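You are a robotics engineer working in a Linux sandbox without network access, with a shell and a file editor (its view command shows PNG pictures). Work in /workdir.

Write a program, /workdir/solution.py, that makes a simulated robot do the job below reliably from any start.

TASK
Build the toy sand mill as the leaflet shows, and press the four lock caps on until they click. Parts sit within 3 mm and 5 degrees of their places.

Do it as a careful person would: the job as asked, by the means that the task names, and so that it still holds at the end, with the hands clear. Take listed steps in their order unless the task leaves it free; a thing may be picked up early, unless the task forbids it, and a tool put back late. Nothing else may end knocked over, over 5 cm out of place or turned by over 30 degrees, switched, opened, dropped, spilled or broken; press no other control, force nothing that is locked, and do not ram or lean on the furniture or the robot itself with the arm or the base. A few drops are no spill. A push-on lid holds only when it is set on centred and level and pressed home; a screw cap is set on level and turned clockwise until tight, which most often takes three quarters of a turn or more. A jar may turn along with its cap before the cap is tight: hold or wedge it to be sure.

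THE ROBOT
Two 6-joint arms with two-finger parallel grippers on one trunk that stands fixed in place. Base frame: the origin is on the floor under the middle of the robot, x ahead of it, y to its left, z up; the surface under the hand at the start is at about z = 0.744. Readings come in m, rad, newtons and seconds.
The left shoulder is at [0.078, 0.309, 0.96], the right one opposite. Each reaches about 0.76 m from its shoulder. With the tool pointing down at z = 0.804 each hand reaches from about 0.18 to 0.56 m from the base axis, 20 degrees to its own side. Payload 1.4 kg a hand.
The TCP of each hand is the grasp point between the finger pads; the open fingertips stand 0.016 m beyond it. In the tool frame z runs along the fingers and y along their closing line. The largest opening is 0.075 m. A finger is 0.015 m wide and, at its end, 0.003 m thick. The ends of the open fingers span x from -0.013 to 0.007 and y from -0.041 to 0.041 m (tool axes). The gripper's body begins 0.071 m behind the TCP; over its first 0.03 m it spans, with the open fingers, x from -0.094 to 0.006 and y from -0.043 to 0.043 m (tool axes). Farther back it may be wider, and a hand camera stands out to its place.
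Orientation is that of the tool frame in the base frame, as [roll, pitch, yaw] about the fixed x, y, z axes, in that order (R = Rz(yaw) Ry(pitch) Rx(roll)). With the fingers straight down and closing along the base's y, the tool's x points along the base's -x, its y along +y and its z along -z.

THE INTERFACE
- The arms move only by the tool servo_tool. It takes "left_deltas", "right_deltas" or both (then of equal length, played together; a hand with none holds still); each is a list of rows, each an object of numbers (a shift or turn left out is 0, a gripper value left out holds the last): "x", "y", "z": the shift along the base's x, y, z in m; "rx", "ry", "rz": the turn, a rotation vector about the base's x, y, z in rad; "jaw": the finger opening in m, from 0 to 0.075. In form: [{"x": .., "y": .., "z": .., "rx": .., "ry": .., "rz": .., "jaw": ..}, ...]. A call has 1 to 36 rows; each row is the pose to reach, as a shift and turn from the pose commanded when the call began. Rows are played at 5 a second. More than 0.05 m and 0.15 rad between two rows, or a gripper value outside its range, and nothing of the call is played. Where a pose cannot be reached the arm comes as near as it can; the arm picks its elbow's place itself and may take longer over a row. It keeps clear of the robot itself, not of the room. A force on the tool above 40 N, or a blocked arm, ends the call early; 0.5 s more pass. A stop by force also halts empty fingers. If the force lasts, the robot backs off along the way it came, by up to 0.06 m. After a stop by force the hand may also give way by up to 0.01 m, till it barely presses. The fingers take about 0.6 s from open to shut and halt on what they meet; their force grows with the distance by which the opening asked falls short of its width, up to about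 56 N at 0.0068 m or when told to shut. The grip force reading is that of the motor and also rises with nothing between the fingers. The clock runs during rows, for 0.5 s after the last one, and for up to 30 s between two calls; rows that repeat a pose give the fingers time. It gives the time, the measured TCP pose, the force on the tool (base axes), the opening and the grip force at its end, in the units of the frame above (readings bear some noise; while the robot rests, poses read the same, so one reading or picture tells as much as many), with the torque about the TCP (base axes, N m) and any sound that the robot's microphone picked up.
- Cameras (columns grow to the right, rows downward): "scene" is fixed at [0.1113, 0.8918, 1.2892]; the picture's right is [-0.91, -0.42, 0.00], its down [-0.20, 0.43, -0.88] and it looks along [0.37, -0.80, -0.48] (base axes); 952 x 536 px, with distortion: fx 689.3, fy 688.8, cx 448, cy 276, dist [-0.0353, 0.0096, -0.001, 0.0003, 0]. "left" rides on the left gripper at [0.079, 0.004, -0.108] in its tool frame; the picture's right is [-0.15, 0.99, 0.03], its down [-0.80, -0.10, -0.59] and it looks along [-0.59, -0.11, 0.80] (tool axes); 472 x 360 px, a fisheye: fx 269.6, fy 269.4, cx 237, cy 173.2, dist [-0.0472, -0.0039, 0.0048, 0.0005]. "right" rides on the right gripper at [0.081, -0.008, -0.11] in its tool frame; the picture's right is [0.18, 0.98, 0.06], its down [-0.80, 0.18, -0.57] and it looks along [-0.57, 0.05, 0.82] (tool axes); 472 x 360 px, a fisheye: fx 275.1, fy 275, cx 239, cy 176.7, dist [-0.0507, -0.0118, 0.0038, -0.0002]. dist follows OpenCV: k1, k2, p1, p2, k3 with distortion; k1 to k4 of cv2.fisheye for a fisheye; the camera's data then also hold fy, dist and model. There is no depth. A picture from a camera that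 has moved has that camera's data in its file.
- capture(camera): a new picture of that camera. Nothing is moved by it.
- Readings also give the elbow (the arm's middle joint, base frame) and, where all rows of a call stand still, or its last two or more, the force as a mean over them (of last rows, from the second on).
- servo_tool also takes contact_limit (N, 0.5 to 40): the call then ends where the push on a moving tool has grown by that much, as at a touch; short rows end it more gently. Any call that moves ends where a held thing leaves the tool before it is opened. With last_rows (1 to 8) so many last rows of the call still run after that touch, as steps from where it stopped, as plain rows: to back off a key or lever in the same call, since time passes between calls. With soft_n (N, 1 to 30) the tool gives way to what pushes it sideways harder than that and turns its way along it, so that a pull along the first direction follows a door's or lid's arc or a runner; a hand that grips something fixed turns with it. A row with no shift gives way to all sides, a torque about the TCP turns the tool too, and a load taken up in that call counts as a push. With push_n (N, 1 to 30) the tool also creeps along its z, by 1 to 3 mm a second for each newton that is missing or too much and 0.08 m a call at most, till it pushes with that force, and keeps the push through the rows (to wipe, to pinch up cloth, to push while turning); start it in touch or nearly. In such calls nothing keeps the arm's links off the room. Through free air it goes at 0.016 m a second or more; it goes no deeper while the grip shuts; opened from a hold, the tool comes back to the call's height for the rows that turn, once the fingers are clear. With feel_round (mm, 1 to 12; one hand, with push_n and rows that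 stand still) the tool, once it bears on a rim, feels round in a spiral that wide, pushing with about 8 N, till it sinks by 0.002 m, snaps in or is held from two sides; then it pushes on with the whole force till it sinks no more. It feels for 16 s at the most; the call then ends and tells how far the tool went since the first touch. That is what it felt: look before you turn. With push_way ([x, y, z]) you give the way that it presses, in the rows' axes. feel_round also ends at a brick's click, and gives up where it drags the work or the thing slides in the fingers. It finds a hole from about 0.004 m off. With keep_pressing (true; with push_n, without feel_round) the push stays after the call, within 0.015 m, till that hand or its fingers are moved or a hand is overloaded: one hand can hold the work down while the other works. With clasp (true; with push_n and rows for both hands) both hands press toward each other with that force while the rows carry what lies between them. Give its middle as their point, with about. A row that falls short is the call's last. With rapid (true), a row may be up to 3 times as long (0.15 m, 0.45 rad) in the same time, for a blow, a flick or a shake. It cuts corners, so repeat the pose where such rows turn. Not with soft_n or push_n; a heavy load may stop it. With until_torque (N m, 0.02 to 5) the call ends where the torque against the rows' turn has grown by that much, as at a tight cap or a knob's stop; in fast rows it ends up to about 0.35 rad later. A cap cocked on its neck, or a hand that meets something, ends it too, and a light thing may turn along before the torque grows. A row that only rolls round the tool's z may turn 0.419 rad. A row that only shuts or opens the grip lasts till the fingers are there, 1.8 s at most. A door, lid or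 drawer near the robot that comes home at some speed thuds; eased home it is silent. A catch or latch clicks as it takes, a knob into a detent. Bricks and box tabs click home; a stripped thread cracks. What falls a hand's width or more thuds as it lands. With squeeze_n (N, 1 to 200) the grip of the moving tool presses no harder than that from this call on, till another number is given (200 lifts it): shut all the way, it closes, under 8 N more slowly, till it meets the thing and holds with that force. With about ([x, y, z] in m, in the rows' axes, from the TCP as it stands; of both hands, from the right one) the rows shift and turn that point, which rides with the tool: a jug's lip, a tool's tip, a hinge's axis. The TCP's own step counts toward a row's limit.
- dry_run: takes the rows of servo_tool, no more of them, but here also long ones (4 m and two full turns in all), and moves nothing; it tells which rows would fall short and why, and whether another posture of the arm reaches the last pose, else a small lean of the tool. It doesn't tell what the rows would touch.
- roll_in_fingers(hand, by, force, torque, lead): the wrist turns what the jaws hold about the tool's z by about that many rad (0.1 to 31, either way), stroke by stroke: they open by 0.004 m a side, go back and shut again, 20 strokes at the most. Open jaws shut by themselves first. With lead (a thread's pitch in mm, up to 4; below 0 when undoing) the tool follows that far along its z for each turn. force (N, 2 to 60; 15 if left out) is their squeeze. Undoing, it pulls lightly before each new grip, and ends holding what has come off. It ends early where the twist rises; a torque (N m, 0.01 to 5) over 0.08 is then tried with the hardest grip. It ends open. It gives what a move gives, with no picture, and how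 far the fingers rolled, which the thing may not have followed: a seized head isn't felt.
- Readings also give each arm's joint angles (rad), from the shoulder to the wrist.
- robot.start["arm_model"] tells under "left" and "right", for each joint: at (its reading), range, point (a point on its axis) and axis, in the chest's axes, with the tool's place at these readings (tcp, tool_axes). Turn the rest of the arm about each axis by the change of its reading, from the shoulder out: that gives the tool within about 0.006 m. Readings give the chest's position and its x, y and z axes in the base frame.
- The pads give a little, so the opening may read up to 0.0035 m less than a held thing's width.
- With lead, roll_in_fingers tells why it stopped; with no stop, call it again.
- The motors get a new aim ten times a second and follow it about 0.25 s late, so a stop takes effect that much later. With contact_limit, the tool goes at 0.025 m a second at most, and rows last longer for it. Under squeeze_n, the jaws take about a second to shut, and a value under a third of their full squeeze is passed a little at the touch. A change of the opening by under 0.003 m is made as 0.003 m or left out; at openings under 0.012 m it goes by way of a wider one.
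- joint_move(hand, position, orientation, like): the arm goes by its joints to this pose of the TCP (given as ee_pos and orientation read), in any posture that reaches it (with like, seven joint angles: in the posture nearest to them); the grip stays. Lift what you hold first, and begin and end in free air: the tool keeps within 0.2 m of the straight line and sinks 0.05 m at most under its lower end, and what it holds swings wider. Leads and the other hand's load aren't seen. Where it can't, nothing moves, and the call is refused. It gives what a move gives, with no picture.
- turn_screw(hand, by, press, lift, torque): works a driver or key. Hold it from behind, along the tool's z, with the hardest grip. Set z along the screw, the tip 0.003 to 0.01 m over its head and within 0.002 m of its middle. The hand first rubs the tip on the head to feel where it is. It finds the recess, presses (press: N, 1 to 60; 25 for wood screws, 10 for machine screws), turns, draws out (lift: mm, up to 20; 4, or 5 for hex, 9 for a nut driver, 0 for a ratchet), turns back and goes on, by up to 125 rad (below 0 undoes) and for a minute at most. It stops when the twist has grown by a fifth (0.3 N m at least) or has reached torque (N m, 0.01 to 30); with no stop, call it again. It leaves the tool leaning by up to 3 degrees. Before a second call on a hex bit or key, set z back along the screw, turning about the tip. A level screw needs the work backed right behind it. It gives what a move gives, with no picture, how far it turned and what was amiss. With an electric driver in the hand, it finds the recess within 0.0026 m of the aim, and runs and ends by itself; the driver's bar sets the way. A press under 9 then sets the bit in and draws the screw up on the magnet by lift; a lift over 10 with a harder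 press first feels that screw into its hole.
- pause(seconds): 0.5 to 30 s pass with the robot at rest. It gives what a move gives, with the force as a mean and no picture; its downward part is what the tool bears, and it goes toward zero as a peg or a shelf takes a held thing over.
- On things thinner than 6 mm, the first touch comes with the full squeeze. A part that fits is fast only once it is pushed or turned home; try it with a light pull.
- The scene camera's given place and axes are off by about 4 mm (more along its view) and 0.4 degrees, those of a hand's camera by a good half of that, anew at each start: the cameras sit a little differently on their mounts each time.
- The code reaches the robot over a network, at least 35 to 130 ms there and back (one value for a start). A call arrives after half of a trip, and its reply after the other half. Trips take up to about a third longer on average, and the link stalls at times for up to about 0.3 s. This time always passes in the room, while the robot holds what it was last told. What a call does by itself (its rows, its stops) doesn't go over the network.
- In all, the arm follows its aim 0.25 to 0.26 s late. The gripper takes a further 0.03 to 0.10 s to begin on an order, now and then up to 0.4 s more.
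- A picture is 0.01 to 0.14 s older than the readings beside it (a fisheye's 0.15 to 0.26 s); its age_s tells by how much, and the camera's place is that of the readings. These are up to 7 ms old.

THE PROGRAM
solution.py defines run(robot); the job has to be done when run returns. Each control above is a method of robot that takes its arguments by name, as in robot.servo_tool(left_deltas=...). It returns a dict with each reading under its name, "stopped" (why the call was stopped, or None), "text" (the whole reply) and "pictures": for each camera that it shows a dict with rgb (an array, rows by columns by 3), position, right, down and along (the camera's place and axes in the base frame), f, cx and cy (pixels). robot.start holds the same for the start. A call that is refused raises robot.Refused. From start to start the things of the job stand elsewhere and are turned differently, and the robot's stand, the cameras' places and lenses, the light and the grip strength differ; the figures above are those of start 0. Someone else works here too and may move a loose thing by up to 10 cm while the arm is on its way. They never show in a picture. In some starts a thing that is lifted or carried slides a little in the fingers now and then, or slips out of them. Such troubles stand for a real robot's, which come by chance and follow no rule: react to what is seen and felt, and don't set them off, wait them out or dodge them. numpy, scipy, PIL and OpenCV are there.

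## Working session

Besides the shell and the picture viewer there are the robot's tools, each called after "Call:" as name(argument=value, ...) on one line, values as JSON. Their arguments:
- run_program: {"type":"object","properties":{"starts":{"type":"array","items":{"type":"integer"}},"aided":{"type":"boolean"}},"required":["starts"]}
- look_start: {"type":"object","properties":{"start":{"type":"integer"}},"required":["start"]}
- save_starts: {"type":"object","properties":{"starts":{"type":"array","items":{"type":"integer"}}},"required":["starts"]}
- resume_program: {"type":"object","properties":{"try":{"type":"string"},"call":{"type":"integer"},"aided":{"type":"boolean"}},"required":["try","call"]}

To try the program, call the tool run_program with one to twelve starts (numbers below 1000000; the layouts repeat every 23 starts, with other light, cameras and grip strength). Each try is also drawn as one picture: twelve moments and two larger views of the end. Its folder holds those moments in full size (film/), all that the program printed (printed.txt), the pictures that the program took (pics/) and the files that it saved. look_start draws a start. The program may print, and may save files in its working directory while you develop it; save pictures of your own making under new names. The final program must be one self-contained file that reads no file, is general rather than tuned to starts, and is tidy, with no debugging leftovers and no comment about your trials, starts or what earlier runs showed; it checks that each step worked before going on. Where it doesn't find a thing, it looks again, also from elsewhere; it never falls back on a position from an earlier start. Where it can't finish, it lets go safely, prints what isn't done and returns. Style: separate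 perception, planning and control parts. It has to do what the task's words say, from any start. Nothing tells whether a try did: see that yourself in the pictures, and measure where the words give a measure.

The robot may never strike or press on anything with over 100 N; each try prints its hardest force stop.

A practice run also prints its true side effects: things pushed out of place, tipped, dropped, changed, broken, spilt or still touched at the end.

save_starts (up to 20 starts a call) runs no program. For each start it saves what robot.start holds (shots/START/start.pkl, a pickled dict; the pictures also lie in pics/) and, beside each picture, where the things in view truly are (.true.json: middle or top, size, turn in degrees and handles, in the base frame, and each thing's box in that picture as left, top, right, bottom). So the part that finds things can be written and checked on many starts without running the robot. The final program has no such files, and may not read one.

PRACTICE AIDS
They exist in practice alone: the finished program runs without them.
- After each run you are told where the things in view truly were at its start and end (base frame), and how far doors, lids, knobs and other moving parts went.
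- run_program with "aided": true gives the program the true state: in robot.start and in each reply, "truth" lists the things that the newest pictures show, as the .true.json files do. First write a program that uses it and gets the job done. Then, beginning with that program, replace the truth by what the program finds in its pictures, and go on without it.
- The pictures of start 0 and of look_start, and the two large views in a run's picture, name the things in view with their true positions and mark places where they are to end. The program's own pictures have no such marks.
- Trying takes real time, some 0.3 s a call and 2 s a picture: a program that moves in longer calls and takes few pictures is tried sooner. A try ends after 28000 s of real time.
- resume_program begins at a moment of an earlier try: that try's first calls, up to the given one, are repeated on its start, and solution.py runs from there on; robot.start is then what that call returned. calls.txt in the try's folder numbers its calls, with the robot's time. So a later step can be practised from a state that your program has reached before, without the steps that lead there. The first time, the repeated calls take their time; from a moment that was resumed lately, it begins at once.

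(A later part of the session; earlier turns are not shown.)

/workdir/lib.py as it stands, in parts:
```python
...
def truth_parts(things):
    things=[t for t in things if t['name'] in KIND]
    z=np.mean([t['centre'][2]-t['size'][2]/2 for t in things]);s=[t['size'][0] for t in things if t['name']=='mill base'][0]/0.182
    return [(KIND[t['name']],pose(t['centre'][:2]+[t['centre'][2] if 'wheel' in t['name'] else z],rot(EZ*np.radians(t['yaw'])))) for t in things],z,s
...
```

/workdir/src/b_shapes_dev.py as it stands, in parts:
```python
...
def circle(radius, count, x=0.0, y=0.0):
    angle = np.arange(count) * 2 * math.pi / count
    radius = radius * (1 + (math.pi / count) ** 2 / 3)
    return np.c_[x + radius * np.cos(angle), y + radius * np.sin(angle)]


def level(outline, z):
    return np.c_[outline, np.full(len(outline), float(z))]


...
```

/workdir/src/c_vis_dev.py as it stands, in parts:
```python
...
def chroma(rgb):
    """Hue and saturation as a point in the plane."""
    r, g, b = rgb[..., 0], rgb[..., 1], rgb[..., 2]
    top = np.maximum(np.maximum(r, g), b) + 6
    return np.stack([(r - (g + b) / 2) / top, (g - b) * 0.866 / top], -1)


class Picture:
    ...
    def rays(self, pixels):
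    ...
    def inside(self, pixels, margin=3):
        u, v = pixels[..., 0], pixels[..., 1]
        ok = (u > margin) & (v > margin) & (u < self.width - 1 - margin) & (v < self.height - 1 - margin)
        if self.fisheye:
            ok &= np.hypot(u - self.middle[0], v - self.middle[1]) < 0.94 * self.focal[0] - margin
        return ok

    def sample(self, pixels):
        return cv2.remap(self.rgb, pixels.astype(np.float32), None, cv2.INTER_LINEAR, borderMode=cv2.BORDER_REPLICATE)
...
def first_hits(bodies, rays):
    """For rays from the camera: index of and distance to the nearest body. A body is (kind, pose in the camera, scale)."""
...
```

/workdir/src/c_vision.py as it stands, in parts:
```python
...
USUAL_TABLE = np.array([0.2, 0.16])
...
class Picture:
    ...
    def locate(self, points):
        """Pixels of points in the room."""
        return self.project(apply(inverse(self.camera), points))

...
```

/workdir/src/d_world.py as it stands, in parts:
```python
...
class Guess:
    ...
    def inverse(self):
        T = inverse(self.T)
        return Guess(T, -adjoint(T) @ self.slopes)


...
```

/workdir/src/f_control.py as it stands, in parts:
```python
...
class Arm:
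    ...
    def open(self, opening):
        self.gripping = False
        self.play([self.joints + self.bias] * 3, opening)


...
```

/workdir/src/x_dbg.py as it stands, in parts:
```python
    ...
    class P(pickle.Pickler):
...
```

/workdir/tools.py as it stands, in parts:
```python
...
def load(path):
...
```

```bash
cd /workdir && sed -n 430,824p src/d_world.py
```

```text
    def normal_equations(self, picture, outline, things, reach, ignored):
        H, g, misfits = np.zeros_like(self.P), np.zeros_like(self.x), {}
        swell = self.swell[picture.name]
        picture.matches = {}
        for index in np.unique(outline.body):
            owner, kind, guess = things[index]
            is_part = kind in KIT
            residual, slopes, weight, matched = outline.equations(index, guess.T, self.scale if is_part else 1.0,
                                                                  self.x[swell], reach[outline.body == index] / 4)
            share = matched.mean()
            h, pull = slopes.T * weight @ slopes, slopes.T @ (weight * residual)
            damping = np.linalg.inv(np.eye(8) + h @ self.shared_error(picture, kind, guess.T))
            h, pull = damping @ h, damping @ pull
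            chain = np.vstack([guess.slopes, np.zeros((2, self.SIZE))])
            chain[6, self.size_index] = chain[7, swell] = is_part
            trusted = share > 0.4 and len(residual) >= 6 and owner not in ignored
            if is_part:
                own = chain[:, owner.node.index] * owner.play()
                misfits[owner] = trusted * (pull @ own) @ np.linalg.solve(own.T @ h @ own + np.eye(6), pull @ own)
                picture.matches[owner] = (len(residual), share)
            if trusted:
                H += chain.T @ h @ chain
                g += chain.T @ pull
        return H, g, misfits

    def shared_error(self, picture, kind, T):
        """Covariance of the error that all edges of one body have in common."""
        shape = SHAPES[kind]
        centre = apply(T, shape.centre)
        pixels = self.BLUR.get(PAINT.get(kind, "dark"), 0.15)
        shift = math.hypot(pixels * np.linalg.norm(centre) / picture.focal[0], 0.00007)
        about = np.eye(8)
        about[:6, :6] = adjoint(pose(centre))
        return about * np.square([shift] * 3 + [shift / shape.radius] * 3 + [0.001, pixels]) @ about.T

    def replay(self, pictures, doubt):
        """Estimate everything anew from these pictures, beginning at the present best guess."""
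        now = self.postures
        self.P = self.first_doubt * doubt
        for part in self.known():
            self.lay(part, self.where(part))
        for picture in pictures:
            self.observe(picture)
        self.advance(now)


# ======================================================================================
# Perception: finding parts on the table
# ======================================================================================

Match = collections.namedtuple("Match", "grade share T")


class Finder:
    """Looks for parts that aren't known yet in pictures whose cameras' poses are."""

    ON_TABLE, ANYHOW = [0, 1, 5], [0, 1, 2, 3, 4, 5]

    def __init__(self, world, pictures, least_edges=18):
        self.world, self.pictures, self.least_edges = world, pictures, least_edges
        self.likes, self.robot_bodies = [], []
        now = world.postures
        for picture in pictures:
            world.postures = picture.postures
            robot = [body for body in world.bodies(world.view(picture)[1]) if body[0] not in KIT]
            self.robot_bodies.append(robot)
            self.likes.append(self.colour_maps(picture, robot))
        world.postures = now

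    @staticmethod
    def colour_maps(picture, robot):
        """At half size: how much each pixel looks like each paint, and how much like none."""
        size = (picture.width // 2, picture.height // 2)
        rgb = cv2.resize(picture.rgb, size, interpolation=cv2.INTER_AREA).astype(np.float32)
        pixels = np.stack(np.meshgrid(np.arange(1.5, picture.width, 4), np.arange(1.5, picture.height, 4)), -1)
        hidden = (first_hits(robot, picture.rays(pixels.reshape(-1, 2)))[0] >= 0).reshape(pixels.shape[:2])
        clear = cv2.resize((picture.inside(pixels, 0) & ~hidden).astype(np.float32), size) > 0.9
        colours = chroma(rgb)
        maps = {paint: likeness(colours, paint, picture.table) for paint in COLOURS}
        maps["none"] = (1 - np.max(list(maps.values()), axis=0)) * clear
        maps["white"] = likeness(colours, "white", picture.table) * np.clip((rgb.min(2) - 60) / 30, 0, 1) * clear
        maps["table"] = maps["none"] * (np.linalg.norm(colours - picture.table, axis=-1) < 0.085) * (rgb.max(2) > 55)
        return {name: (255 * value).astype(np.uint8) for name, value in maps.items()}

    def votes(self, points, names):
        """For points in the room, the sums of some colour maps over the pictures."""
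        total = np.zeros((len(names), len(points)))
        for picture, maps in zip(self.pictures, self.likes):
            pixels = picture.locate(points)
            seen = np.flatnonzero(picture.inside(pixels, 1))
            u, v = ((pixels[seen] + 0.5) / 2).astype(int).T
            total[:, seen] += np.array([maps[name][v, u] for name in names]) / 255
        return total

    def support(self, points, paint):
        """From -1.5 to 1: whether the pictures agree that there is something of this paint at the points."""
        own, bare = self.votes(points, (paint, "none"))
        bare = np.maximum(bare - own, 0) if paint == "white" else bare
        return (own - 1.5 * bare) / (own + bare + 0.7)

    def bare_table(self, spots):
        """Whether the pictures show the table top at these spots (x, y)."""
        table, bare = self.votes(level(spots, self.world.table_height), ("table", "none"))
        return table > 0.6 * bare + 0.2

    def table_top(self):
        """Spots (x, y), each with how far it lies within what looks like table top, and how far within the area
        that the parts span, where there surely is table."""
        x, y = np.meshgrid(np.arange(0.17, 0.8, 0.015), np.arange(-0.8, 0.8, 0.015))
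        spots = np.c_[x.ravel(), y.ravel()]
        top = self.bare_table(spots)
        for height in (0.005, 0.04):
            top |= self.taken(level(spots, self.world.table_height + height), 0.02)
        inland = ndimage.distance_transform_edt(ndimage.binary_closing(top.reshape(x.shape), np.ones((3, 3)))) * 0.015
        sides = ConvexHull(np.vstack([apply(T, part.shape.corners)[:, :2] for part, T in self.world.scene()])).equations
        within = -(spots @ sides[:, :2].T + sides[:, 2]).max(1).reshape(x.shape)
        return np.dstack([x, y, inland - 0.015, within])[::2, ::2].reshape(-1, 4)

    def hot_spots(self, kind, height):
        """Separate places on the table where something of this kind's paint shows at this height."""
        x, y = np.meshgrid(np.arange(0.1, 0.92, 0.008), np.arange(-0.95, 0.95, 0.008))
        spots = level(np.c_[x.ravel(), y.ravel()], height)
        support = self.support(spots, PAINT[kind]).reshape(x.shape)
        support = ndimage.uniform_filter(support, {"base": 13, "deck": 9, "hopper": 4, "sieve": 3}.get(kind, 1)).ravel()
        spots, support = spots[support > -0.6], support[support > -0.6]
        support[self.taken(spots, 0.004) | (self.votes(spots, [PAINT[kind]])[0] < 0.3)] = -9
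        radius = SHAPES[kind].radius
        around = self.bare_table((spots[:, None, :2] + circle(radius + 0.012, 12)).reshape(-1, 2))
        doubt = np.maximum(0.65 - around.reshape(-1, 12).mean(1), 0)
        if kind == "deck":
            doubt += np.maximum(self.support(spots + 0.09 * EZ, "white") + 0.3, 0)
        support -= doubt
        for _ in range(5):
            if support.max(initial=-9) < -0.8:
                return
            best = support.argmax()
            support[np.linalg.norm(spots - spots[best], axis=1) < max(0.8 * radius, 0.018)] = -9
            yield spots[best] * [1, 1, 0], doubt[best]

    def candidates(self, kind, lean, count):
        """The most promising poses of a part that rests with this lean."""
        world, shape = self.world, SHAPES[kind]
        rest = pose(turn=rot(EX * lean))
        rest = shifted(rest, -apply(rest, shape.centre * world.scale))
        rest[2, 3] += world.table_height - apply(rest, shape.corners * world.scale)[:, 2].min()
        probes = apply(rest, shape.spread(28, 0.002) * world.scale)
        core = shape.spread(200, 0.002)
        core = apply(rest, core[np.linalg.norm(core - shape.centre, axis=1).argmin()] * world.scale)
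        upright = abs(math.sin(lean)) < 0.01
        yaws = [0.0] if kind in ROUND and upright else np.radians(np.arange(0, 180 if upright else 360, 12))
        turned = np.array([probes @ rot(EZ * yaw).T for yaw in yaws])
        grid = level(np.array(list(itertools.product(range(-2, 3), repeat=2))), 0)
        scored = []
        for spot, doubt in self.hot_spots(kind, core[2]):
            spots = np.tile(spot, (len(yaws), 1))
            for step in np.array([0.3, 0.15, 0.06]) * min(shape.radius, 0.055):
                points = spots[:, None, None] + step * grid[:, None] + turned[:, None]
                score = self.support(points.reshape(-1, 3), PAINT[kind]).reshape(points.shape[:3]).mean(2)
                spots = spots + step * grid[(score - 0.001 * (grid ** 2).sum(1)).argmax(1)]
            score = score.max(1)
            peaks = np.flatnonzero(score >= ndimage.maximum_filter1d(score, 5, mode="wrap"))
            peaks = peaks[np.argsort(-score[peaks])[:2]]
            scored += [(score[i] - 2 * doubt, spots[i], yaws[i]) for i in peaks
                       if score[i] > -0.4 and self.taken(spots[i] + turned[i], 0.0).mean() < 0.2]
        return [pose(spot, rot(EZ * yaw)) @ rest for _, spot, yaw in sorted(scored, key=lambda s: -s[0])[:count]]

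    def taken(self, points, margin):
        return clearances(self.world, self.world.known(), points, margin + 0.001) < margin

    def views(self, kind, T):
        """The pictures that show most of a part at this pose, each with its view of the room and the other bodies."""
        scale, scene, views = self.world.scale, self.world.scene(), []
        for picture, robot in zip(self.pictures, self.robot_bodies):
            if picture.inside(picture.locate(apply(T, [SHAPES[kind].centre])))[0]:
                eye = inverse(picture.camera)
                others = [(part.kind, eye @ place, scale) for part, place in scene] + robot
                views.append((len(Outline(picture, [(kind, eye @ T, scale)] + others, [0]).body), picture, eye, others))
        return [view[1:] for view in sorted(views, key=lambda view: -view[0])[:4] if view[0] >= 8]

    def refine(self, kind, T, freedom):
        """Move a pose onto the edges, which may lie a little aside in each picture as a whole. Its share of matched
        edges tells whether there is such a part; the finer grade tells similar poses apart."""
        scale, views = self.world.scale, self.views(kind, T)
        for reach in (9.0, 5.0, 3.0, 3.0):
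            H, g, matched, exact = np.diag([1e3] * 3 + [5.0] * 3)[freedom][:, freedom], 0, [], []
            for picture, eye, others in views:
                bodies = [(kind, eye @ T, scale)] + others
                outline = Outline(picture, bodies, [0])
                outline.seek(picture, bodies, reach)
                residual, slopes, weight, good = outline.equations(0, eye @ T, scale, -0.18, reach / 3.6)
                slopes = slopes[:, :6] @ adjoint(eye @ pose(T[:3, 3]))[:, freedom]
                aside, rest = np.c_[outline.normal, np.full(len(good), 0.3)], np.c_[slopes, residual]
                rest -= aside @ np.linalg.solve(aside.T * weight @ aside + 2 * np.eye(3), aside.T * weight @ rest)
                H, g = H + slopes.T * weight @ rest[:, :-1], g + slopes.T * weight @ rest[:, -1]
                matched.append(good)
                exact += list(outline.weight / (1 + (rest[:, -1] / (0.5 + outline.vague)) ** 2))
            shares = sorted(good.sum() / max(len(good), 1) for good in matched)
            if sum(shares) <= 0.3 * len(shares):
                return None
            T = moved(T, -np.linalg.solve(H, g) @ np.eye(6)[freedom])
        probes = apply(T, SHAPES[kind].spread(28, 0.002) * scale)
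        buried = self.taken(probes, -0.001) | (probes[:, 2] < self.world.table_height - 0.002)
        if sum(map(np.sum, matched)) < self.least_edges or buried.mean() > 0.05:
            return None
        hole = sum(hole_evidence(picture, T) for picture, _, _ in views) if kind == "cap" else 0.0
        grade = sum(exact) / (len(exact) + 5 + 500 * SHAPES[kind].radius) + 0.1 * hole
        return Match(grade, np.mean(shares[len(shares) // 3:]), T)

    def resting_matches(self, part, lean, enough):
        """Matches of a part that rests on the table with this lean, until one has a large enough share."""
        matches = []

        def try_out(poses):
            for T in poses:
                if all(match.share <= enough for match in matches):
                    matches.extend(filter(None, [self.refine(part.kind, T, self.ON_TABLE)]))

        last = self.world.resting(part, self.world.where(part))
        try_out(self.candidates(part.kind, lean, 6) + [last] * int(abs(lean_of(part.kind, last) - lean) < 0.03))
        T = best_pose(matches, 0.4)
        if T is not None and (part.kind not in ROUND or abs(T[2, 2]) < 0.99):
            centre = apply(T, part.shape.centre * self.world.scale)
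            yaws = np.radians(np.arange(22.5, 180 if T[2, 2] > 0.99 else 360, 22.5))
            try_out(pose(centre, rot(EZ * yaw)) @ shifted(T, -centre) for yaw in yaws)
        return matches

    def lying_matches(self, part, enough):
        return [match for lean in LEANS[part.kind] for match in self.resting_matches(part, lean, enough)]

    def tumbled_matches(self, part, silhouettes):
        """Matches of a part that may lean or lie on others. They have to be good, and better than resting ones."""
        poses = tumbled_poses(self.world, part, silhouettes)
        for count in (6, 3, 3):
            matches = filter(None, (self.refine(part.kind, T, self.ANYHOW) for T in poses))
            matches = sorted(matches, key=lambda match: -match.grade)[:count]
            poses = [match.T for match in matches]
        return [match._replace(grade=match.grade - 0.07) for match in matches if match.grade > 0.39]


def best_pose(matches, least_share):
    matches = [match for match in matches if match.share > least_share]
    return max(matches, key=lambda match: match.grade).T if matches else None


def hole_evidence(picture, T):
    """From -0.5 to 1: whether the hole of a cap at this pose shows darker than the rim on all sides of it."""
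    if unit(apply(inverse(T), picture.camera[:3, 3]))[2] > -0.3:
        return 0.0
    rings = [picture.locate(apply(T, level(circle(radius * MM, 8), 0))) for radius in (0.5 * PIN_RADIUS, CAP_RADIUS - 2)]
    hole, rim = np.log(picture.sample(np.array(rings)).max(2) + 8)
    return np.clip(2 * (np.median(rim) - np.median(hole)) - 0.5, -0.5, 1)


def tumbled_poses(world, part, silhouettes):
    """Unlike poses, turned any way, in which a part covers its colour: the survivors of rounds of random changes."""
    rng, shape, table = world.rng, part.shape, world.table_height
    probes = (shape.spread(64, 0.002) - shape.centre) * world.scale
    votes = lambda points: sum(silhouette.votes(points) for silhouette in silhouettes) - 2.0 * (points[:, 2] < table)
    spots = world.middle(part) * [1, 1, 0] + rng.uniform([-0.13, -0.13, table], [0.13, 0.13, table + 0.24], (200000, 3))
    spots = spots[np.argsort(spots[:, 2] - votes(spots))[:200]]
    turns = Rotation.from_quat(rng.normal(size=(4000, 4))).as_matrix()
    centres = rng.choice(spots, len(turns)) - np.einsum("nij,nj->ni", turns, rng.choice(probes, len(turns)))
    for survivors in np.geomspace(2000, 32, 24).astype(int):
        brood = max(4000 // len(turns), 2)
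        steps = rng.normal(size=(len(turns), brood, 6)) * rng.uniform(0.1, 1, (len(turns), brood, 1)) ** 2
        steps[:, 0] = 0
        centres = centres[:, None] + 0.15 * shape.radius * steps[..., :3]
        turns = Rotation.from_rotvec(0.3 * steps[..., 3:].reshape(-1, 3)).as_matrix().reshape(-1, brood, 3, 3) @ turns[:, None]
        points = centres[:, :, None] + probes @ turns.swapaxes(2, 3)
        score = votes(points.reshape(-1, 3)).reshape(points.shape[:3]).mean(2)
        order = np.argsort(-score.max(1))
        centres, turns = (family[order, score[order].argmax(1)] for family in (centres, turns))
        niches = np.c_[(centres - centres[0]) / shape.radius, 2 * turns[:, :, 1 if part.kind in WHEELS else 2]]
        best = np.sort(np.unique(np.rint(niches).astype(int), axis=0, return_index=True)[1])[:survivors]
        centres, turns = centres[best], turns[best]
    return [pose(centre, turn) @ pose(-shape.centre * world.scale) for centre, turn in zip(centres, turns)]


def find_base(world, pictures):
    """Make the base known from the one picture that shows it best, and give that picture."""
    x, P, now = world.x.copy(), world.P.copy(), world.postures
    best = (45, None, None)
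    for picture in pictures:
        for T in Finder(world, [picture]).candidates("base", 0.0, 2):
            world.lay(world.base, T, 6.0)
            world.observe(picture)
            count, share = picture.matches.get(world.base, (0, 0.0))
            if share > 0.8 and abs(world.scale - 1) < 0.08:
                best = max(best, (count * share ** 3, picture, T), key=lambda b: b[0])
            world.x, world.P, world.postures, world.base.known = x.copy(), P.copy(), now, False
            picture.camera, world.tints[picture.name] = picture.stated, []
        if best[0] > 90:
            break
    if best[1] is not None:
        world.lay(world.base, best[2], 6.0)
    return best[1]


def make_map(world, pictures):
    """Calibrate the cameras on the base, then find the other parts and calibrate on them too."""
    now = world.postures
    if not world.base.known:
        seed = find_base(world, pictures)
        if seed is None:
            return
        centre = world.where(world.base)[None, :3, 3]
        off_centre = lambda p: (p is not seed) * np.linalg.norm((p.locate(centre)[0] - p.middle) / p.focal + [0, 0.25])
        for picture in sorted(pictures, key=off_centre):
            x, P = world.x.copy(), world.P.copy()
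            world.observe(picture)
            count, share = picture.matches.get(world.base, (0, 0.0))
            if count < 25 or share < 0.7:
                world.x, world.P = x, P
                picture.matches = {}
    for least in (0.7, 0.66, 0.62, 0.62):
        for picture in pictures:
            world.advance(picture.postures)
            if len(picture.matches) < 3:
                picture.camera = world.view(picture)[0]
        aligned = {picture.name for picture in pictures if landmarks(picture)[1]}
        finder = Finder(world, [picture for picture in pictures if picture.name in aligned])
        for part in world.parts:
            enough = 1.0 if part.kind == "deck" else 0.9
            T = None if part.known else best_pose(finder.resting_matches(part, 0.0, enough), least)
            if T is not None:
                world.lay(part, T)
        calibrated = aligned >= set(HANDS)
        world.replay(sorted(pictures, key=lambda p: (p.name != "scene", p.name not in aligned)), 0.1 if calibrated else 1.0)
        if calibrated and len(world.known()) == len(world.parts):
            break
    world.advance(now)


def regain(world, part, pictures):
    """Move a part's believed pose to where, some way around, its silhouette covers its colour best."""
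    rng, local, holder = world.rng, part.node.guess().T, world.where(part.holder)
    centre = apply(local, part.shape.centre * world.scale)
    silhouettes = [Silhouette(world, picture, part, 0.02, 36) for picture in pictures]

    def varied(step):
        step = step * part.play()
        return holder @ pose(centre + step[:3], rot(step[3:])) @ shifted(local, -centre)

    def loss(step):
        return 0.01 * step @ step - sum(silhouette.gains(varied(step)).sum() for silhouette in silhouettes)

    steps = rng.normal(0, 9, (80, 6))
    for _ in range(12):
        best = np.array(sorted(steps, key=loss)[:12])
        steps = np.vstack([best[:3], rng.multivariate_normal(best.mean(0), 1.4 * np.cov(best.T) + 0.1 * np.eye(6), 45)])
    world.attach(part, part.holder, varied(steps[0]), 1.5)


def track(world, pictures, parts):
    """Follow parts through pictures of one moment. Gives those that are neither where they were nor near there.
    A part that has slid in the fingers may still match along its length, so a clearly better match is sought for it."""
    def observe():
        for picture in pictures:
            world.observe(picture, parts)

    def match_in_hand(part):
        return next((p.matches[part] for p in pictures if p.name == part.holder and part in p.matches), (0, 0.0))

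    observe()
    for part in sorted(parts, key=lambda part: part is not world.base):
        lost, (count, share) = shown(pictures, part) is False, match_in_hand(part)
        if not (lost or (count and share < 0.85)):
            continue
        before = world.x.copy(), world.P.copy(), part.node.reference, part.node.pivot
        matches = [picture.matches for picture in pictures]
        was = part.node.guess().T  # dev
        regain(world, part, pictures)
        observe()
        better = shown(pictures, part) and (lost or match_in_hand(part)[1] > share + 0.05 + 4 / count)
        dbg("      regain", part.kind, "lost" * lost, "BETTER" * bool(better), "%.2f -> %.2f" % (share, match_in_hand(part)[1]), difference(part.node.guess().T, was) * 1000)  # dev
        if not better:
            world.x, world.P, part.node.reference, part.node.pivot = before
            for picture, earlier in zip(pictures, matches):
                picture.matches = earlier
            if lost:
                yield part


def clearances(world, parts, points, far):
    """Each point's distance from the nearest of these parts, up to a limit."""
    nearest, scale = np.full(len(points), float(far)), world.scale
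    for part in parts:
        T = world.where(part)
        middle = apply(T, part.shape.centre * scale)
        near = np.flatnonzero(((points - middle) ** 2).sum(1) < (part.shape.radius * scale + far) ** 2)
        if len(near):
            distance = part.shape.distance(apply(inverse(T), points[near]) / scale) * scale
            nearest[near] = np.minimum(nearest[near], distance)
    return nearest
```

```bash
cd /workdir && cat > t100.py <<'EOF'
from lib import *
import json
from multiprocessing import Pool
def one(n):
    st=pickle.load(open(f'shots/{n}/start.pkl','rb'))
    th=json.load(open(f'shots/{n}/pics/000_scene.true.json'))['things']
    allth={}
    for c in ('scene','left','right'):
        for t in json.load(open(f'shots/{n}/pics/000_{c}.true.json'))['things']:
            allth[(t['name'],tuple(t['centre']))]=t
    th=list(allth.values())
    try: parts,z,s=truth_parts(th)
    except Exception as e: return n,None
    out={}
    pic=Picture('scene',st['pictures']['scene'],{})
    B=[(k,inverse(pic.camera)@T,s) for k,T in parts]
    u,v=np.meshgrid(np.arange(0,pic.width,1.),np.arange(0,pic.height,1.))
    wh=first_hits(B,pic.rays(np.c_[u.ravel(),v.ravel()]))[0].reshape(u.shape)
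    rgb=pic.rgb.astype(np.float32)
    for i,(k,T,_) in enumerate(B):
        m=ndimage.binary_erosion(wh==i,iterations=2)
        if m.sum()>15: out.setdefault(k,[]).append(rgb[m])
    out={k:np.vstack(v) for k,v in out.items()}
    base=[T for k,T in parts if k=='base'][0][:3,3]
    tab={}
    for c in ('scene','left','right'):
        p=Picture(c,st['pictures'][c],{})
        px=p.locate(base+level(np.vstack([circle(r,60) for r in np.arange(0.08,0.22,0.015)]),0))
        tab[c]=p.sample(px[None])[0][p.inside(px)]
    return n,(out,tab)
if __name__=='__main__':
    ns=sorted(int(d) for d in os.listdir('shots'))
    with Pool(os.cpu_count()) as P: R=dict(P.map(one,ns))
    pickle.dump(R,open('dat/colours.pkl','wb'))
EOF
nproc; time python3 t100.py
```

```text
2
real	0m28.824s
user	0m43.144s
sys	0m6.696s
```

```bash
cd /workdir && cat > t101.py <<'EOF'
from lib import *
R=pickle.load(open('dat/colours.pkl','rb'))
S=1100
im=np.full((S,S,3),40,np.uint8)
def P(c): return (int(S/2+c[0]*S/2/0.85),int(S/2-c[1]*S/2/0.85))
for g in np.arange(-.8,.81,.1):
    cv2.line(im,P((g,-1)),P((g,1)),(70,70,70) if abs(g)>.01 else (150,150,150));cv2.line(im,P((-1,g)),P((1,g)),(70,70,70) if abs(g)>.01 else (150,150,150))
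rows=[]
def mode(rgb):
    rgb=rgb[rgb.max(1)>70];c=chroma(rgb)
    d=np.linalg.norm(c[:,None]-c[None],axis=2)<0.05
    k=d[d.sum(1).argmax()]
    return np.median(rgb[k],0),k.mean()
for n,r in R.items():
    if r is None: print('none',n);continue
    out,tab=r
    t,f=mode(tab['scene'])
    cv2.drawMarker(im,P(chroma(t)),tuple(map(int,t)),cv2.MARKER_CROSS,8,2)
    row={'table':chroma(t),'n':n,'f':f,'v':t.max()}
    for k,v in out.items():
        m=np.median(v,0);row[k]=chroma(m)
        cv2.circle(im,P(chroma(m)),3,tuple(map(int,m)),-1 if k not in('big','sieve') else 1)
    rows.append(row)
cv2.imwrite('v/chroma.png',im[...,::-1])
pickle.dump(rows,open('dat/rows.pkl','wb'))
T=np.array([r['table'] for r in rows]);print(T.mean(0),T.std(0))
for r in sorted(rows,key=lambda r:-np.linalg.norm(r['table']-USUAL_TABLE))[:25]: print(r['n'],r['table'].round(2),round(r['f'],2),r['v'],np.linalg.norm(r['table']-USUAL_TABLE).round(3),r.get('hopper',np.zeros(2)).round(2),r.get('deck',np.zeros(2)).round(2))
EOF
python3 t101.py
```

```text
[0.1944 0.1701] [0.0583 0.0606]
1088 [0.49 0.16] 0.72 230.0 0.292 [0.66 0.38] [0.42 0.13]
1147 [0.25 0.37] 0.51 187.0 0.219 [0.51 0.55] [0.09 0.12]
163 [0.26 0.35] 0.64 176.0 0.201 [0.51 0.55] [0.12 0.13]
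1098 [0.26 0.35] 0.67 180.0 0.199 [0.55 0.5 ] [0.2  0.25]
1057 [0.12 0.01] 0.58 209.5 0.169 [0.6 0.5] [ 0.01 -0.02]
1050 [0.1  0.04] 0.52 182.0 0.161 [0.5  0.58] [-0.05 -0.05]
1018 [0.12 0.03] 0.57 194.0 0.154 [0.54 0.41] [0.08 0.01]
40 [0.09 0.06] 0.7 193.0 0.151 [0.51 0.56] [-0.03  0.03]
30 [0.05 0.18] 0.69 178.0 0.15 [0.36 0.37] [-0.01  0.06]
1049 [0.05 0.17] 0.54 173.5 0.149 [0.38 0.52] [-0.09  0.02]
2 [0.06 0.13] 0.62 162.0 0.147 [0.46 0.59] [-0.07 -0.03]
1124 [0.28 0.28] 0.61 210.0 0.144 [0.54 0.47] [0.1  0.12]
1101 [0.09 0.26] 0.52 180.0 0.143 [0.51 0.53] [-0.07  0.05]
14 [0.08 0.09] 0.51 181.0 0.142 [0.47 0.45] [-0.07  0.01]
27 [0.26 0.29] 0.62 159.0 0.141 [0.04 0.09] [0.21 0.26]
1118 [0.09 0.08] 0.69 173.0 0.138 [0.47 0.59] [0.05 0.05]
1159 [0.32 0.23] 0.74 198.5 0.134 [0.63 0.55] [0.2  0.07]
1071 [0.14 0.28] 0.53 155.0 0.133 [0.47 0.55] [0.  0.1]
1081 [0.25 0.28] 0.74 225.0 0.131 [0.61 0.51] [0.19 0.18]
1103 [0.24 0.28] 0.64 131.0 0.13 [0.56 0.66] [0.05 0.06]
1047 [0.07 0.19] 0.64 219.5 0.128 [0.38 0.5 ] [-0.01  0.05]
1069 [0.16 0.28] 0.54 167.0 0.126 [0.47 0.59] [0.03 0.12]
1149 [0.2  0.28] 0.64 149.0 0.125 [0.52 0.53] [0.05 0.07]
1090 [0.17 0.04] 0.63 170.0 0.119 [0.43 0.37] [ 0.08 -0.02]
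1097 [0.24 0.27] 0.63 176.0 0.118 [0.11 0.18] [0.11 0.08]
```

View /workdir/v/chroma.png

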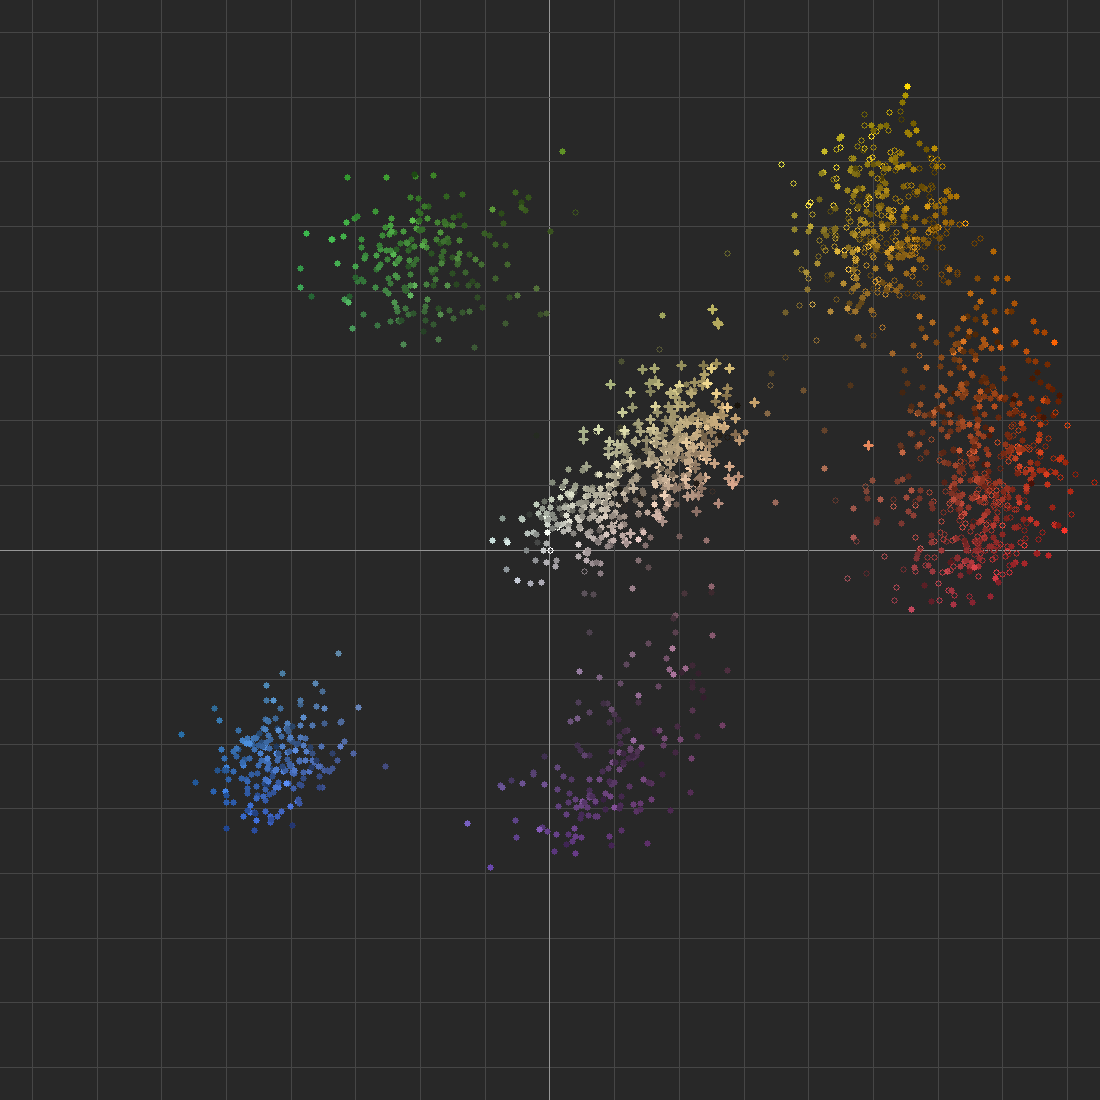

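```bash
cd /workdir && python3 - <<'EOF'
import cv2,numpy as np
rows=[]
for n in (1088,1147,1098,1057,1018):
    ims=[cv2.imread(f'shots/{n}/pics/000_{c}.png') for c in('scene','left','right')]
    ims=[cv2.resize(i,(int(i.shape[1]*300/i.shape[0]),300),interpolation=cv2.INTER_AREA) for i in ims]
    r=np.hstack(ims);cv2.putText(r,str(n),(5,20),0,.7,(255,255,255),2);rows.append(r)
cv2.imwrite('v/a.jpg',np.vstack(rows))
EOF
```

```text
(no output)
```

View /workdir/v/a.jpg

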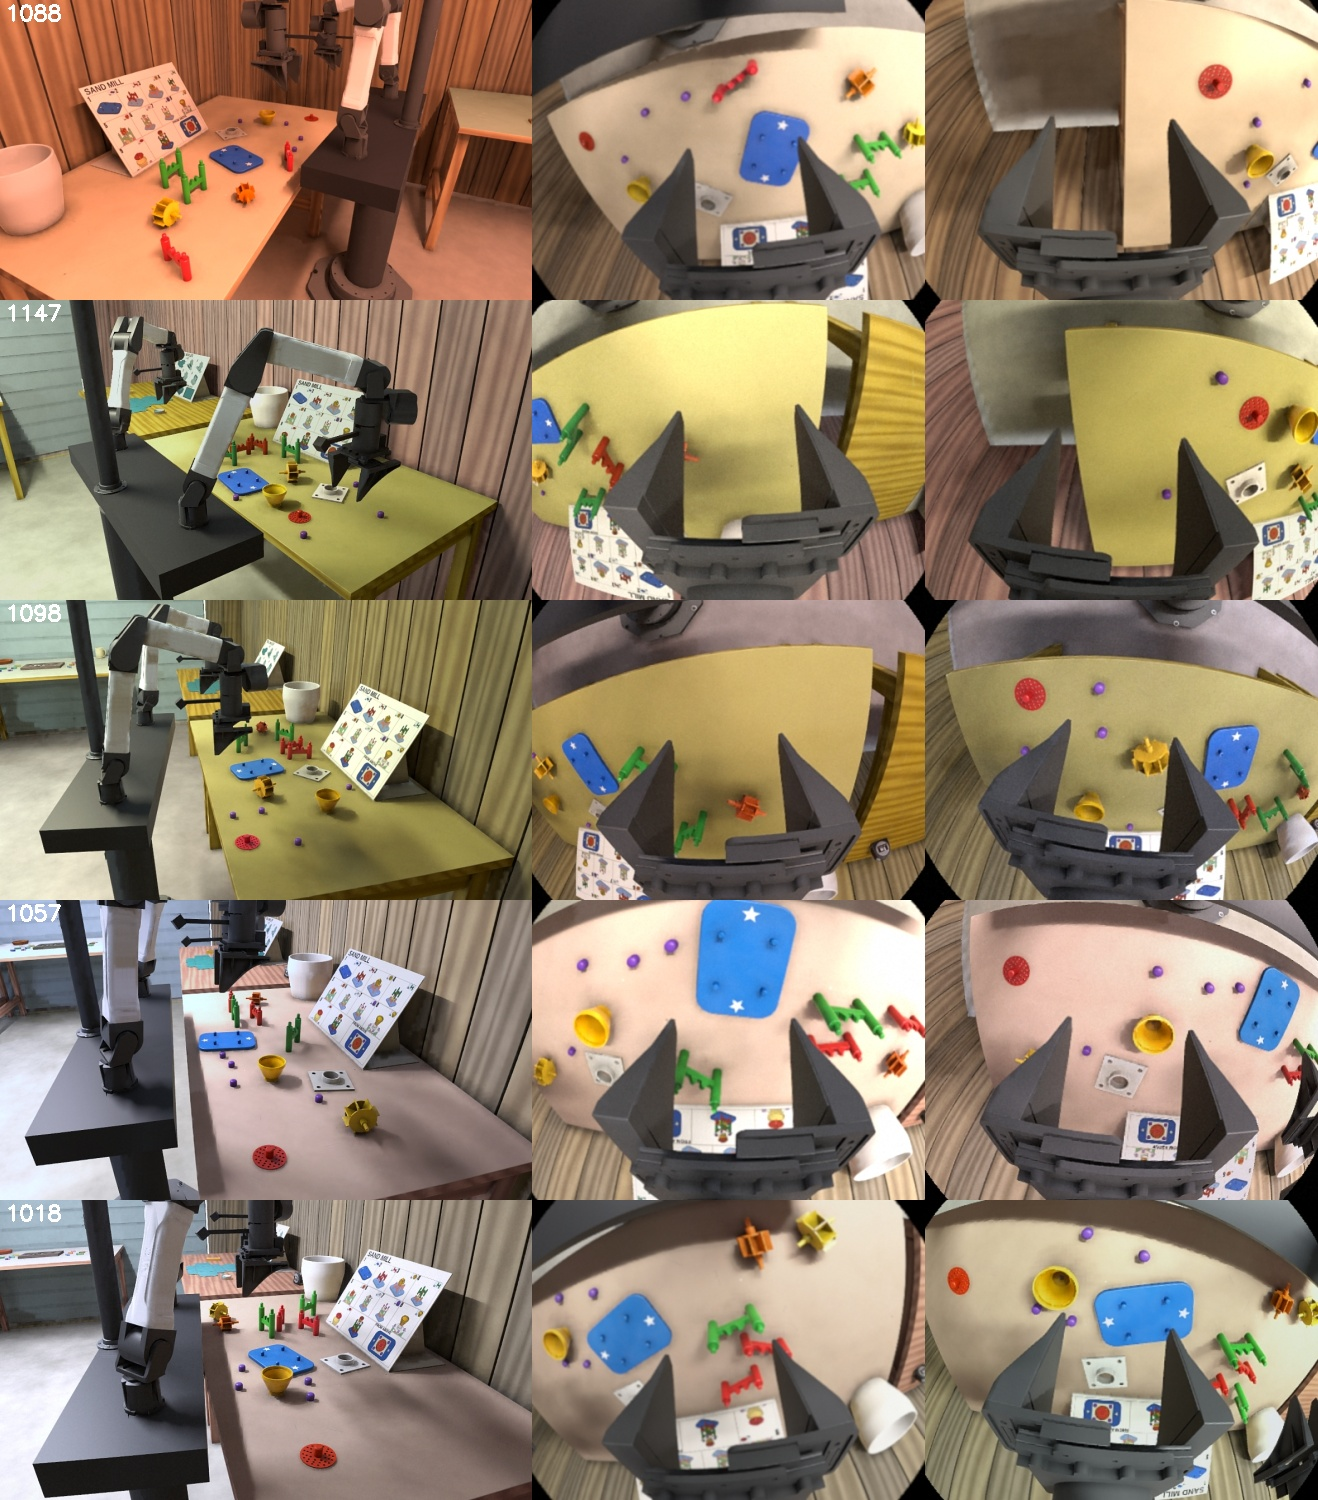

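```bash
cd /workdir && sed -n 1,172p src/f_control.py | head -80; grep -n "beam\|palm\|bracket" src/b_shapes.py; cat t40.py
```

```text
# ======================================================================================
# Control: moving soft, sticky arms
# ======================================================================================

class Setback(Exception):
    """Something didn't go as planned."""


class Arm:
    """Moves one arm. Each joint's command leads it by the lag that its friction causes, which is learnt."""

    STIFFNESS = np.array([80.0, 80.0, 80.0, 10.0, 10.0, 10.0])
    LAG_PER_TORQUE = np.array([0, 2.1, 2.1, 5, 5, 0]) * 0.001
    SCATTER = np.array([2, 2.4, 3.2, 3.1, 3.1, 2.7]) * 0.001

    def __init__(self, rig, hand):
        self.rig, self.hand, self.model = rig, hand, rig.world.arms[hand]
        self.kin, start = self.model.kin, rig.robot.start
        self.commanded, self.joints = read_pose(start, hand), self.kin.joints(start)
        self.friction, self.bias, self.lessons = np.array([8, 6, 8, 13, 14, 14]) * 0.001, np.zeros(6), np.zeros(6)
        self.way, self.stuck, self.gripping = np.zeros(6), np.zeros(6), False
        self.read(start)

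    def read(self, reply):
        """Take in a reply. A stop of either arm leaves both commanded to where they are."""
        if reply.get("stopped"):
            self.commanded = read_pose(reply, self.hand)
        joints = self.kin.joints(reply)
        travel = joints - self.joints
        self.way = np.clip(self.way + np.sign(travel) * np.maximum(np.abs(travel) - 0.001, 0) / 0.002, -1, 1)
        self.joints, self.gap = joints, reply[self.hand + "_finger_gap"]
        self.force = np.array(reply.get(self.hand + "_mean force") or reply[self.hand + "_force"])
        return Posture(joints, self.way, self.gap, self.gripping)

    @property
    def tool(self):
        return self.model.tool(self.joints, self.way).T

    def lead(self, q, way):
        return self.bias + way * (self.friction + self.LAG_PER_TORQUE * np.abs(self.model.weight_torques(q)))

    def play(self, aims, jaw=None, **options):
        """Command these joint angles in turn."""
        poses, last = [self.commanded], self.kin.inverse(self.commanded)
        for aim in np.clip(aims, self.kin.LOW, self.kin.HIGH):
            step = difference(self.kin.forward(aim), poses[-1])
            count = int(max(np.linalg.norm(step[:3]) / 0.044, np.linalg.norm(step[3:]) / 0.135)) + 1
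            poses += [self.kin.forward(q) for q in np.linspace(last, aim, count + 1)[1:]]
            last = aim
        for first in range(1, len(poses), 36):
            batch = poses[first:first + 36]
            rows = [dict(zip(("x", "y", "z", "rx", "ry", "rz"), difference(T, self.commanded).tolist())) for T in batch]
            if jaw is not None and not self.gripping:
                rows = [dict(row, jaw=float(min(jaw, WIDEST))) for row in rows]
            reply = self.rig.robot.servo_tool(**{self.hand + "_deltas": rows}, **options)
            self.commanded = batch[-1]
            clicked = self.rig.read(reply)
            if reply["stopped"] and not clicked:
                raise Setback(reply["stopped"])
            if "out of reach" in reply["text"]:
                reached = self.kin.forward(self.joints + self.lead(self.joints, self.way))
                if apart(reached, self.commanded) > 0.004:
                    self.commanded = reached
                    raise Setback(f"the {self.hand} arm falls short")

    def follow(self, path, jaw=None, free=True):
        """Take the joints along these angles. A move through free air teaches the friction."""
        aims, way, turned_at, last = [], np.zeros(6), self.joints, self.joints
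        for q in path:
            new_way = np.where(np.abs(q - last) > 1e-5, np.sign(q - last), way)
            turned_at, way = np.where(new_way != way, last, turned_at), new_way
            aims += [last + 0.8 * self.lead(last, way)] * (not aims) + [q + self.lead(q, way)]
            last = q
        begin = self.joints
        self.play(aims[:-1] + [aims[-1] + self.stuck * (self.stuck * way > 0)] * 2, jaw)
        still = free * (np.abs(last - begin) > 0.001) * (np.abs(self.joints - begin) < 0.4 * np.abs(last - begin))
        self.stuck = still * way * np.clip(self.stuck * way + 0.6 * self.SCATTER, 0.6 * self.SCATTER, 0.008)
        taught = free * (np.abs(last - turned_at) > 0.012)
190:    "palm": Shape(plain=[box((-94, 7), (-46, 46), (-86, -55)), lathe([(32, -86), (32, -200)], 10, -44),
192:    "bracket": Shape(plain=[box((-15, 75), (-12, 12), (-128, -114)), box((70, 100), (-22, 22), (-136, -105))]),
196:    "beam": Shape(plain=[box((0, BEAM_FRONT + 6), (-BEAM_HALF, BEAM_HALF), (BEAM_FOOT, BEAM_TOP + 4))]),
from lib import *
import lib
# replays the survey of logged runs
class Fake:
    Refused=KeyError
    PARKED=Scout.PARKED
    def __init__(s,path): Scout.PARKED=(-1.45,.2,.15,.27) if path[5:8]<='013' else s.PARKED;s.f=open(path,'rb');s.start=s.get('start')
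    def get(s,name):
        n,kw,o=pickle.load(s.f);assert n==name,(n,name)
        o['pictures']={c:dict(p,rgb=cv2.imdecode(p['rgb'],1)) for c,p in o['pictures'].items()};return o
    def __getattr__(s,name): return lambda **kw:s.get(name)
lib.dbg=lib.dbg_picture=lambda *a:None
np.set_printoptions(precision=0,suppress=True,linewidth=220)
if __name__=='__main__':
  for d in sorted(sum((glob.glob(f'runs/{a}') for a in sys.argv[1:]),[])):
    b=Builder(Fake(d+'/log.pkl'));t=time.time();b.scout.survey();w=b.world
    print(d[5:],'%.0fs'%(time.time()-t),w.used,compare(w,int(d.split('start')[1])),flush=True)
```

```bash
cd /workdir && sed -n 1,175p src/g_task.py
```

```text
# ======================================================================================
# The job: looking around
# ======================================================================================

class Scout:
    """Takes the cameras where they are needed, with one arm over the table at a time."""

    # Azimuth toward the robot's middle, reach, tilt and height of the tool.
    SURVEY = ((0.1, 0.26, 0.1, 0.24), (0.75, 0.28, 0.15, 0.24), (0.65, 0.42, 0.6, 0.24), (0.1, 0.4, 0.6, 0.24),
              (-0.5, 0.38, 0.5, 0.24))
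    SEARCH = [(azimuth, reach, tilt, 0.29) for azimuth in (-1.0, -0.45, 0.1, 0.65, 1.1)
              for reach, tilt in ((0.22, 0.2), (0.44, 0.65))][:-1]
    PARKED = (-1.8, 0.185, 0.25, 0.3)
    FEWEST_EDGES = 12

    def __init__(self, rig):
        self.rig, self.world = rig, rig.world
        self.parked, self.absences = set(), collections.Counter()

    def lookout(self, hand, azimuth, reach, tilt, height):
        yaw = rot(EZ * azimuth * (-1 if hand == "left" else 1))
        position = self.rig.arms[hand].kin.origin * [1, 1, 0] + yaw @ [reach, 0, self.world.table_height + height]
        return pose(position, yaw @ rot(EY * (math.pi - tilt)))

    def go(self, hand, lookout):
        arm = self.rig.arms[hand]
        arm.travel_to(arm.kin.inverse(self.lookout(hand, *lookout)), WIDEST)

    def park(self, hand):
        if hand not in self.parked:
            self.go(hand, self.PARKED)
            self.parked.add(hand)

    def take_arm(self, hand):
        self.park(HANDS[hand == "left"])
        self.parked.discard(hand)
        return self.rig.arms[hand]

    def snap_from(self, hand, lookout):
        self.take_arm(hand)
        self.go(hand, lookout)
        return self.rig.snap(hand)

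    def near_views(self, spot, distance, openly):
        """A hand's picture of a spot and one of the scene; then the same from another side."""
        for hand, T in viewpoints(self.world, spot, distance, self.parked, openly):
            self.take_arm(hand).travel(T, WIDEST)
            yield [self.rig.snap(hand), self.rig.snap("scene")]

    def survey(self):
        """Map the parts and calibrate the arms. Gives the spots of the table top."""
        world, rig = self.world, self.rig
        pictures = list(rig.first_pictures)
        for lookouts in (self.SURVEY, self.SEARCH):
            pictures += [self.snap_from(hand, lookout) for hand in HANDS for lookout in lookouts]
            self.park(HANDS[-1])
            pictures.insert(0, rig.snap("scene"))
            make_map(world, pictures)
            for picture in pictures: dbg_picture(rig, picture, [])  # dev
            dbg("missing", [p.kind for p in world.parts if not p.known], "scale %.4f" % world.scale)  # dev
            if world.base.known:
                return Finder(world, pictures).table_top()
        raise Setback("the mill base isn't to be seen")

    def watch(self, cameras, parts):
        """Update the world from new pictures, and make sure that these parts are there."""
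        pictures = [self.rig.snap(camera) for camera in cameras]
        lost = next(track(self.world, pictures, parts), None)
        for picture in pictures: dbg_picture(self.rig, picture, parts)  # dev
        for part, (count, share) in pictures[0].matches.items():
            if part.holder is None and not part.built and count >= 20:
                self.absences[part] = (self.absences[part] + 1) * (share < 0.15)
                part.known = self.absences[part] < 2
                if not part.known: dbg("   ABSENT", part.kind)  # dev
        if lost is not None:
            lost.known = False
            raise Setback(f"the {NAMES[lost.kind]} isn't where it was")

    def review(self, parts):
        """Look from two sides at where these parts were last. Gives those that aren't there."""
        world, verdicts = self.world, {part: [None if part.known else False] for part in parts}
        watched = [part for part in parts if part is world.base or not part.known]
        for part in watched:
            part.known = True
        spots = np.array([world.where(part)[:3, 3] for part in parts])
        for pictures in self.near_views((spots.mean(0) + spots[spots[:, 2].argmax()]) / 2 + 0.01 * EZ, 0.15, False):
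            list(track(world, pictures, watched))
            for picture in pictures: dbg_picture(self.rig, picture, parts)  # dev
            for part in parts:
                verdicts[part].append(shown(pictures, part))
        return [part for part in parts if False in verdicts[part] and True not in verdicts[part]]

    def examine(self, part, distance, pictures):
        """Look for a part near where it is supposed to be, however it lies. Adds to the pictures."""
        world, silhouettes = self.world, []
        near = [picture for pair in self.near_views(world.middle(part), distance, True) for picture in pair]
        dbg("   looking for", part.kind, world.middle(part) * 1000, distance)  # dev
        pictures += near
        part.known = False
        for picture in near:
            world.observe(picture)
            silhouettes.append(Silhouette(world, picture, part, 0.12, 170))
        finder = Finder(world, near or pictures, self.FEWEST_EDGES)
        T = best_pose(finder.lying_matches(part, 1.0) + finder.tumbled_matches(part, silhouettes), 0.62)
        if T is not None:
            world.discover(part, T)
            for picture in near:
                world.observe(picture, [part])
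        for picture in near: dbg_picture(self.rig, picture, [part])  # dev
        dbg("   examined", part.kind, part.known, world.middle(part) * 1000, "lean %.0f" % np.degrees(lean_of(part.kind, world.where(part))), dbg_true(self, part))  # dev

    def spy(self, part, pictures, ruled_out):
        """Look for a part on the table in pictures from afar, away from some spots."""
        matches = Finder(self.world, pictures, self.FEWEST_EDGES).lying_matches(part, 0.9)
        T = best_pose([match for match in matches
                       if all(np.linalg.norm(match.T[:3, 3] - spot) > 0.05 for spot in ruled_out)], 0.55)
        if T is not None:
            self.world.discover(part, T)

    def search(self, part):
        """Look for a lost part where it last was, on the mill, and then from ever more places.
        What is found is looked at closely."""
        world, pictures, ruled_out = self.world, [self.rig.snap("scene")], []
        world.observe(pictures[0])
        last, lookouts, self.absences[part] = world.where(part), list(itertools.product(HANDS, self.SEARCH)), 0

        def detour(hand, lookout):
            aim = apply(self.lookout(hand, *lookout), [-0.05, 0, 0.3])
            return np.linalg.norm((aim - last[:3, 3])[:2]) + 0.15 * (hand in self.parked)

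        self.examine(part, 0.13, pictures)
        if not part.known and world.base.known:
            world.suppose(part, pose(np.mean([world.middle(other) for other in world.known() if other.built], 0)))
            self.examine(part, 0.16, pictures)
        while lookouts:
            if not part.known and len(ruled_out) < 5:
                self.spy(part, pictures, ruled_out)
            if part.known:
                ruled_out.append(world.where(part)[:3, 3])
                self.examine(part, 0.04 + 1.3 * part.shape.radius, pictures)
            if part.known:
                part.faint = apart(world.where(part), last) < 0.004
                return
            world.suppose(part, last)
            lookouts.sort(key=lambda choice: -detour(*choice))
            pictures.append(self.snap_from(*lookouts.pop()))
            world.observe(pictures[-1])
            dbg_picture(self.rig, pictures[-1], [])  # dev


# ======================================================================================
# The job: handling one part
# ======================================================================================

class Handler:
    """Picks up, slides, sets down and fits parts, and checks each of these."""

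    EMPTY_GAP, DRAG_FORCE, LEE = 0.0004, 5.0, 0.0006
    DITHER = np.array([(0, 0, 0), (0, 0, 0), (0, 1, 0), (0, -1, 0), (1, 0, 0), (-1, 0, 0)]) * 0.0012
    FORCES = {"cap": (6, 14, 22, 30, 36), "short": (5, 10), "tall": (5, 10), "deck": (4, 8), "big": (3,), "small": (3,)}
    PADS = 0.01 * EZ

    def __init__(self, rig, scout):
        self.rig, self.world, self.scout = rig, rig.world, scout
        self.low_arm, self.picked_at = None, None

    def reach_for(self, arm, part, hold):
        """Bring the fingers to a hold, guided by the hand's camera."""
        target = lambda lift: self.world.where(part) @ shifted(hold.T, lift * hold.way)
        planned = target(0)
        arm.travel(target(0.045), hold.opening(PICK_SLACK))
        self.scout.watch([arm.hand], [part])
        if apart(target(0), planned) > 0.008:
```

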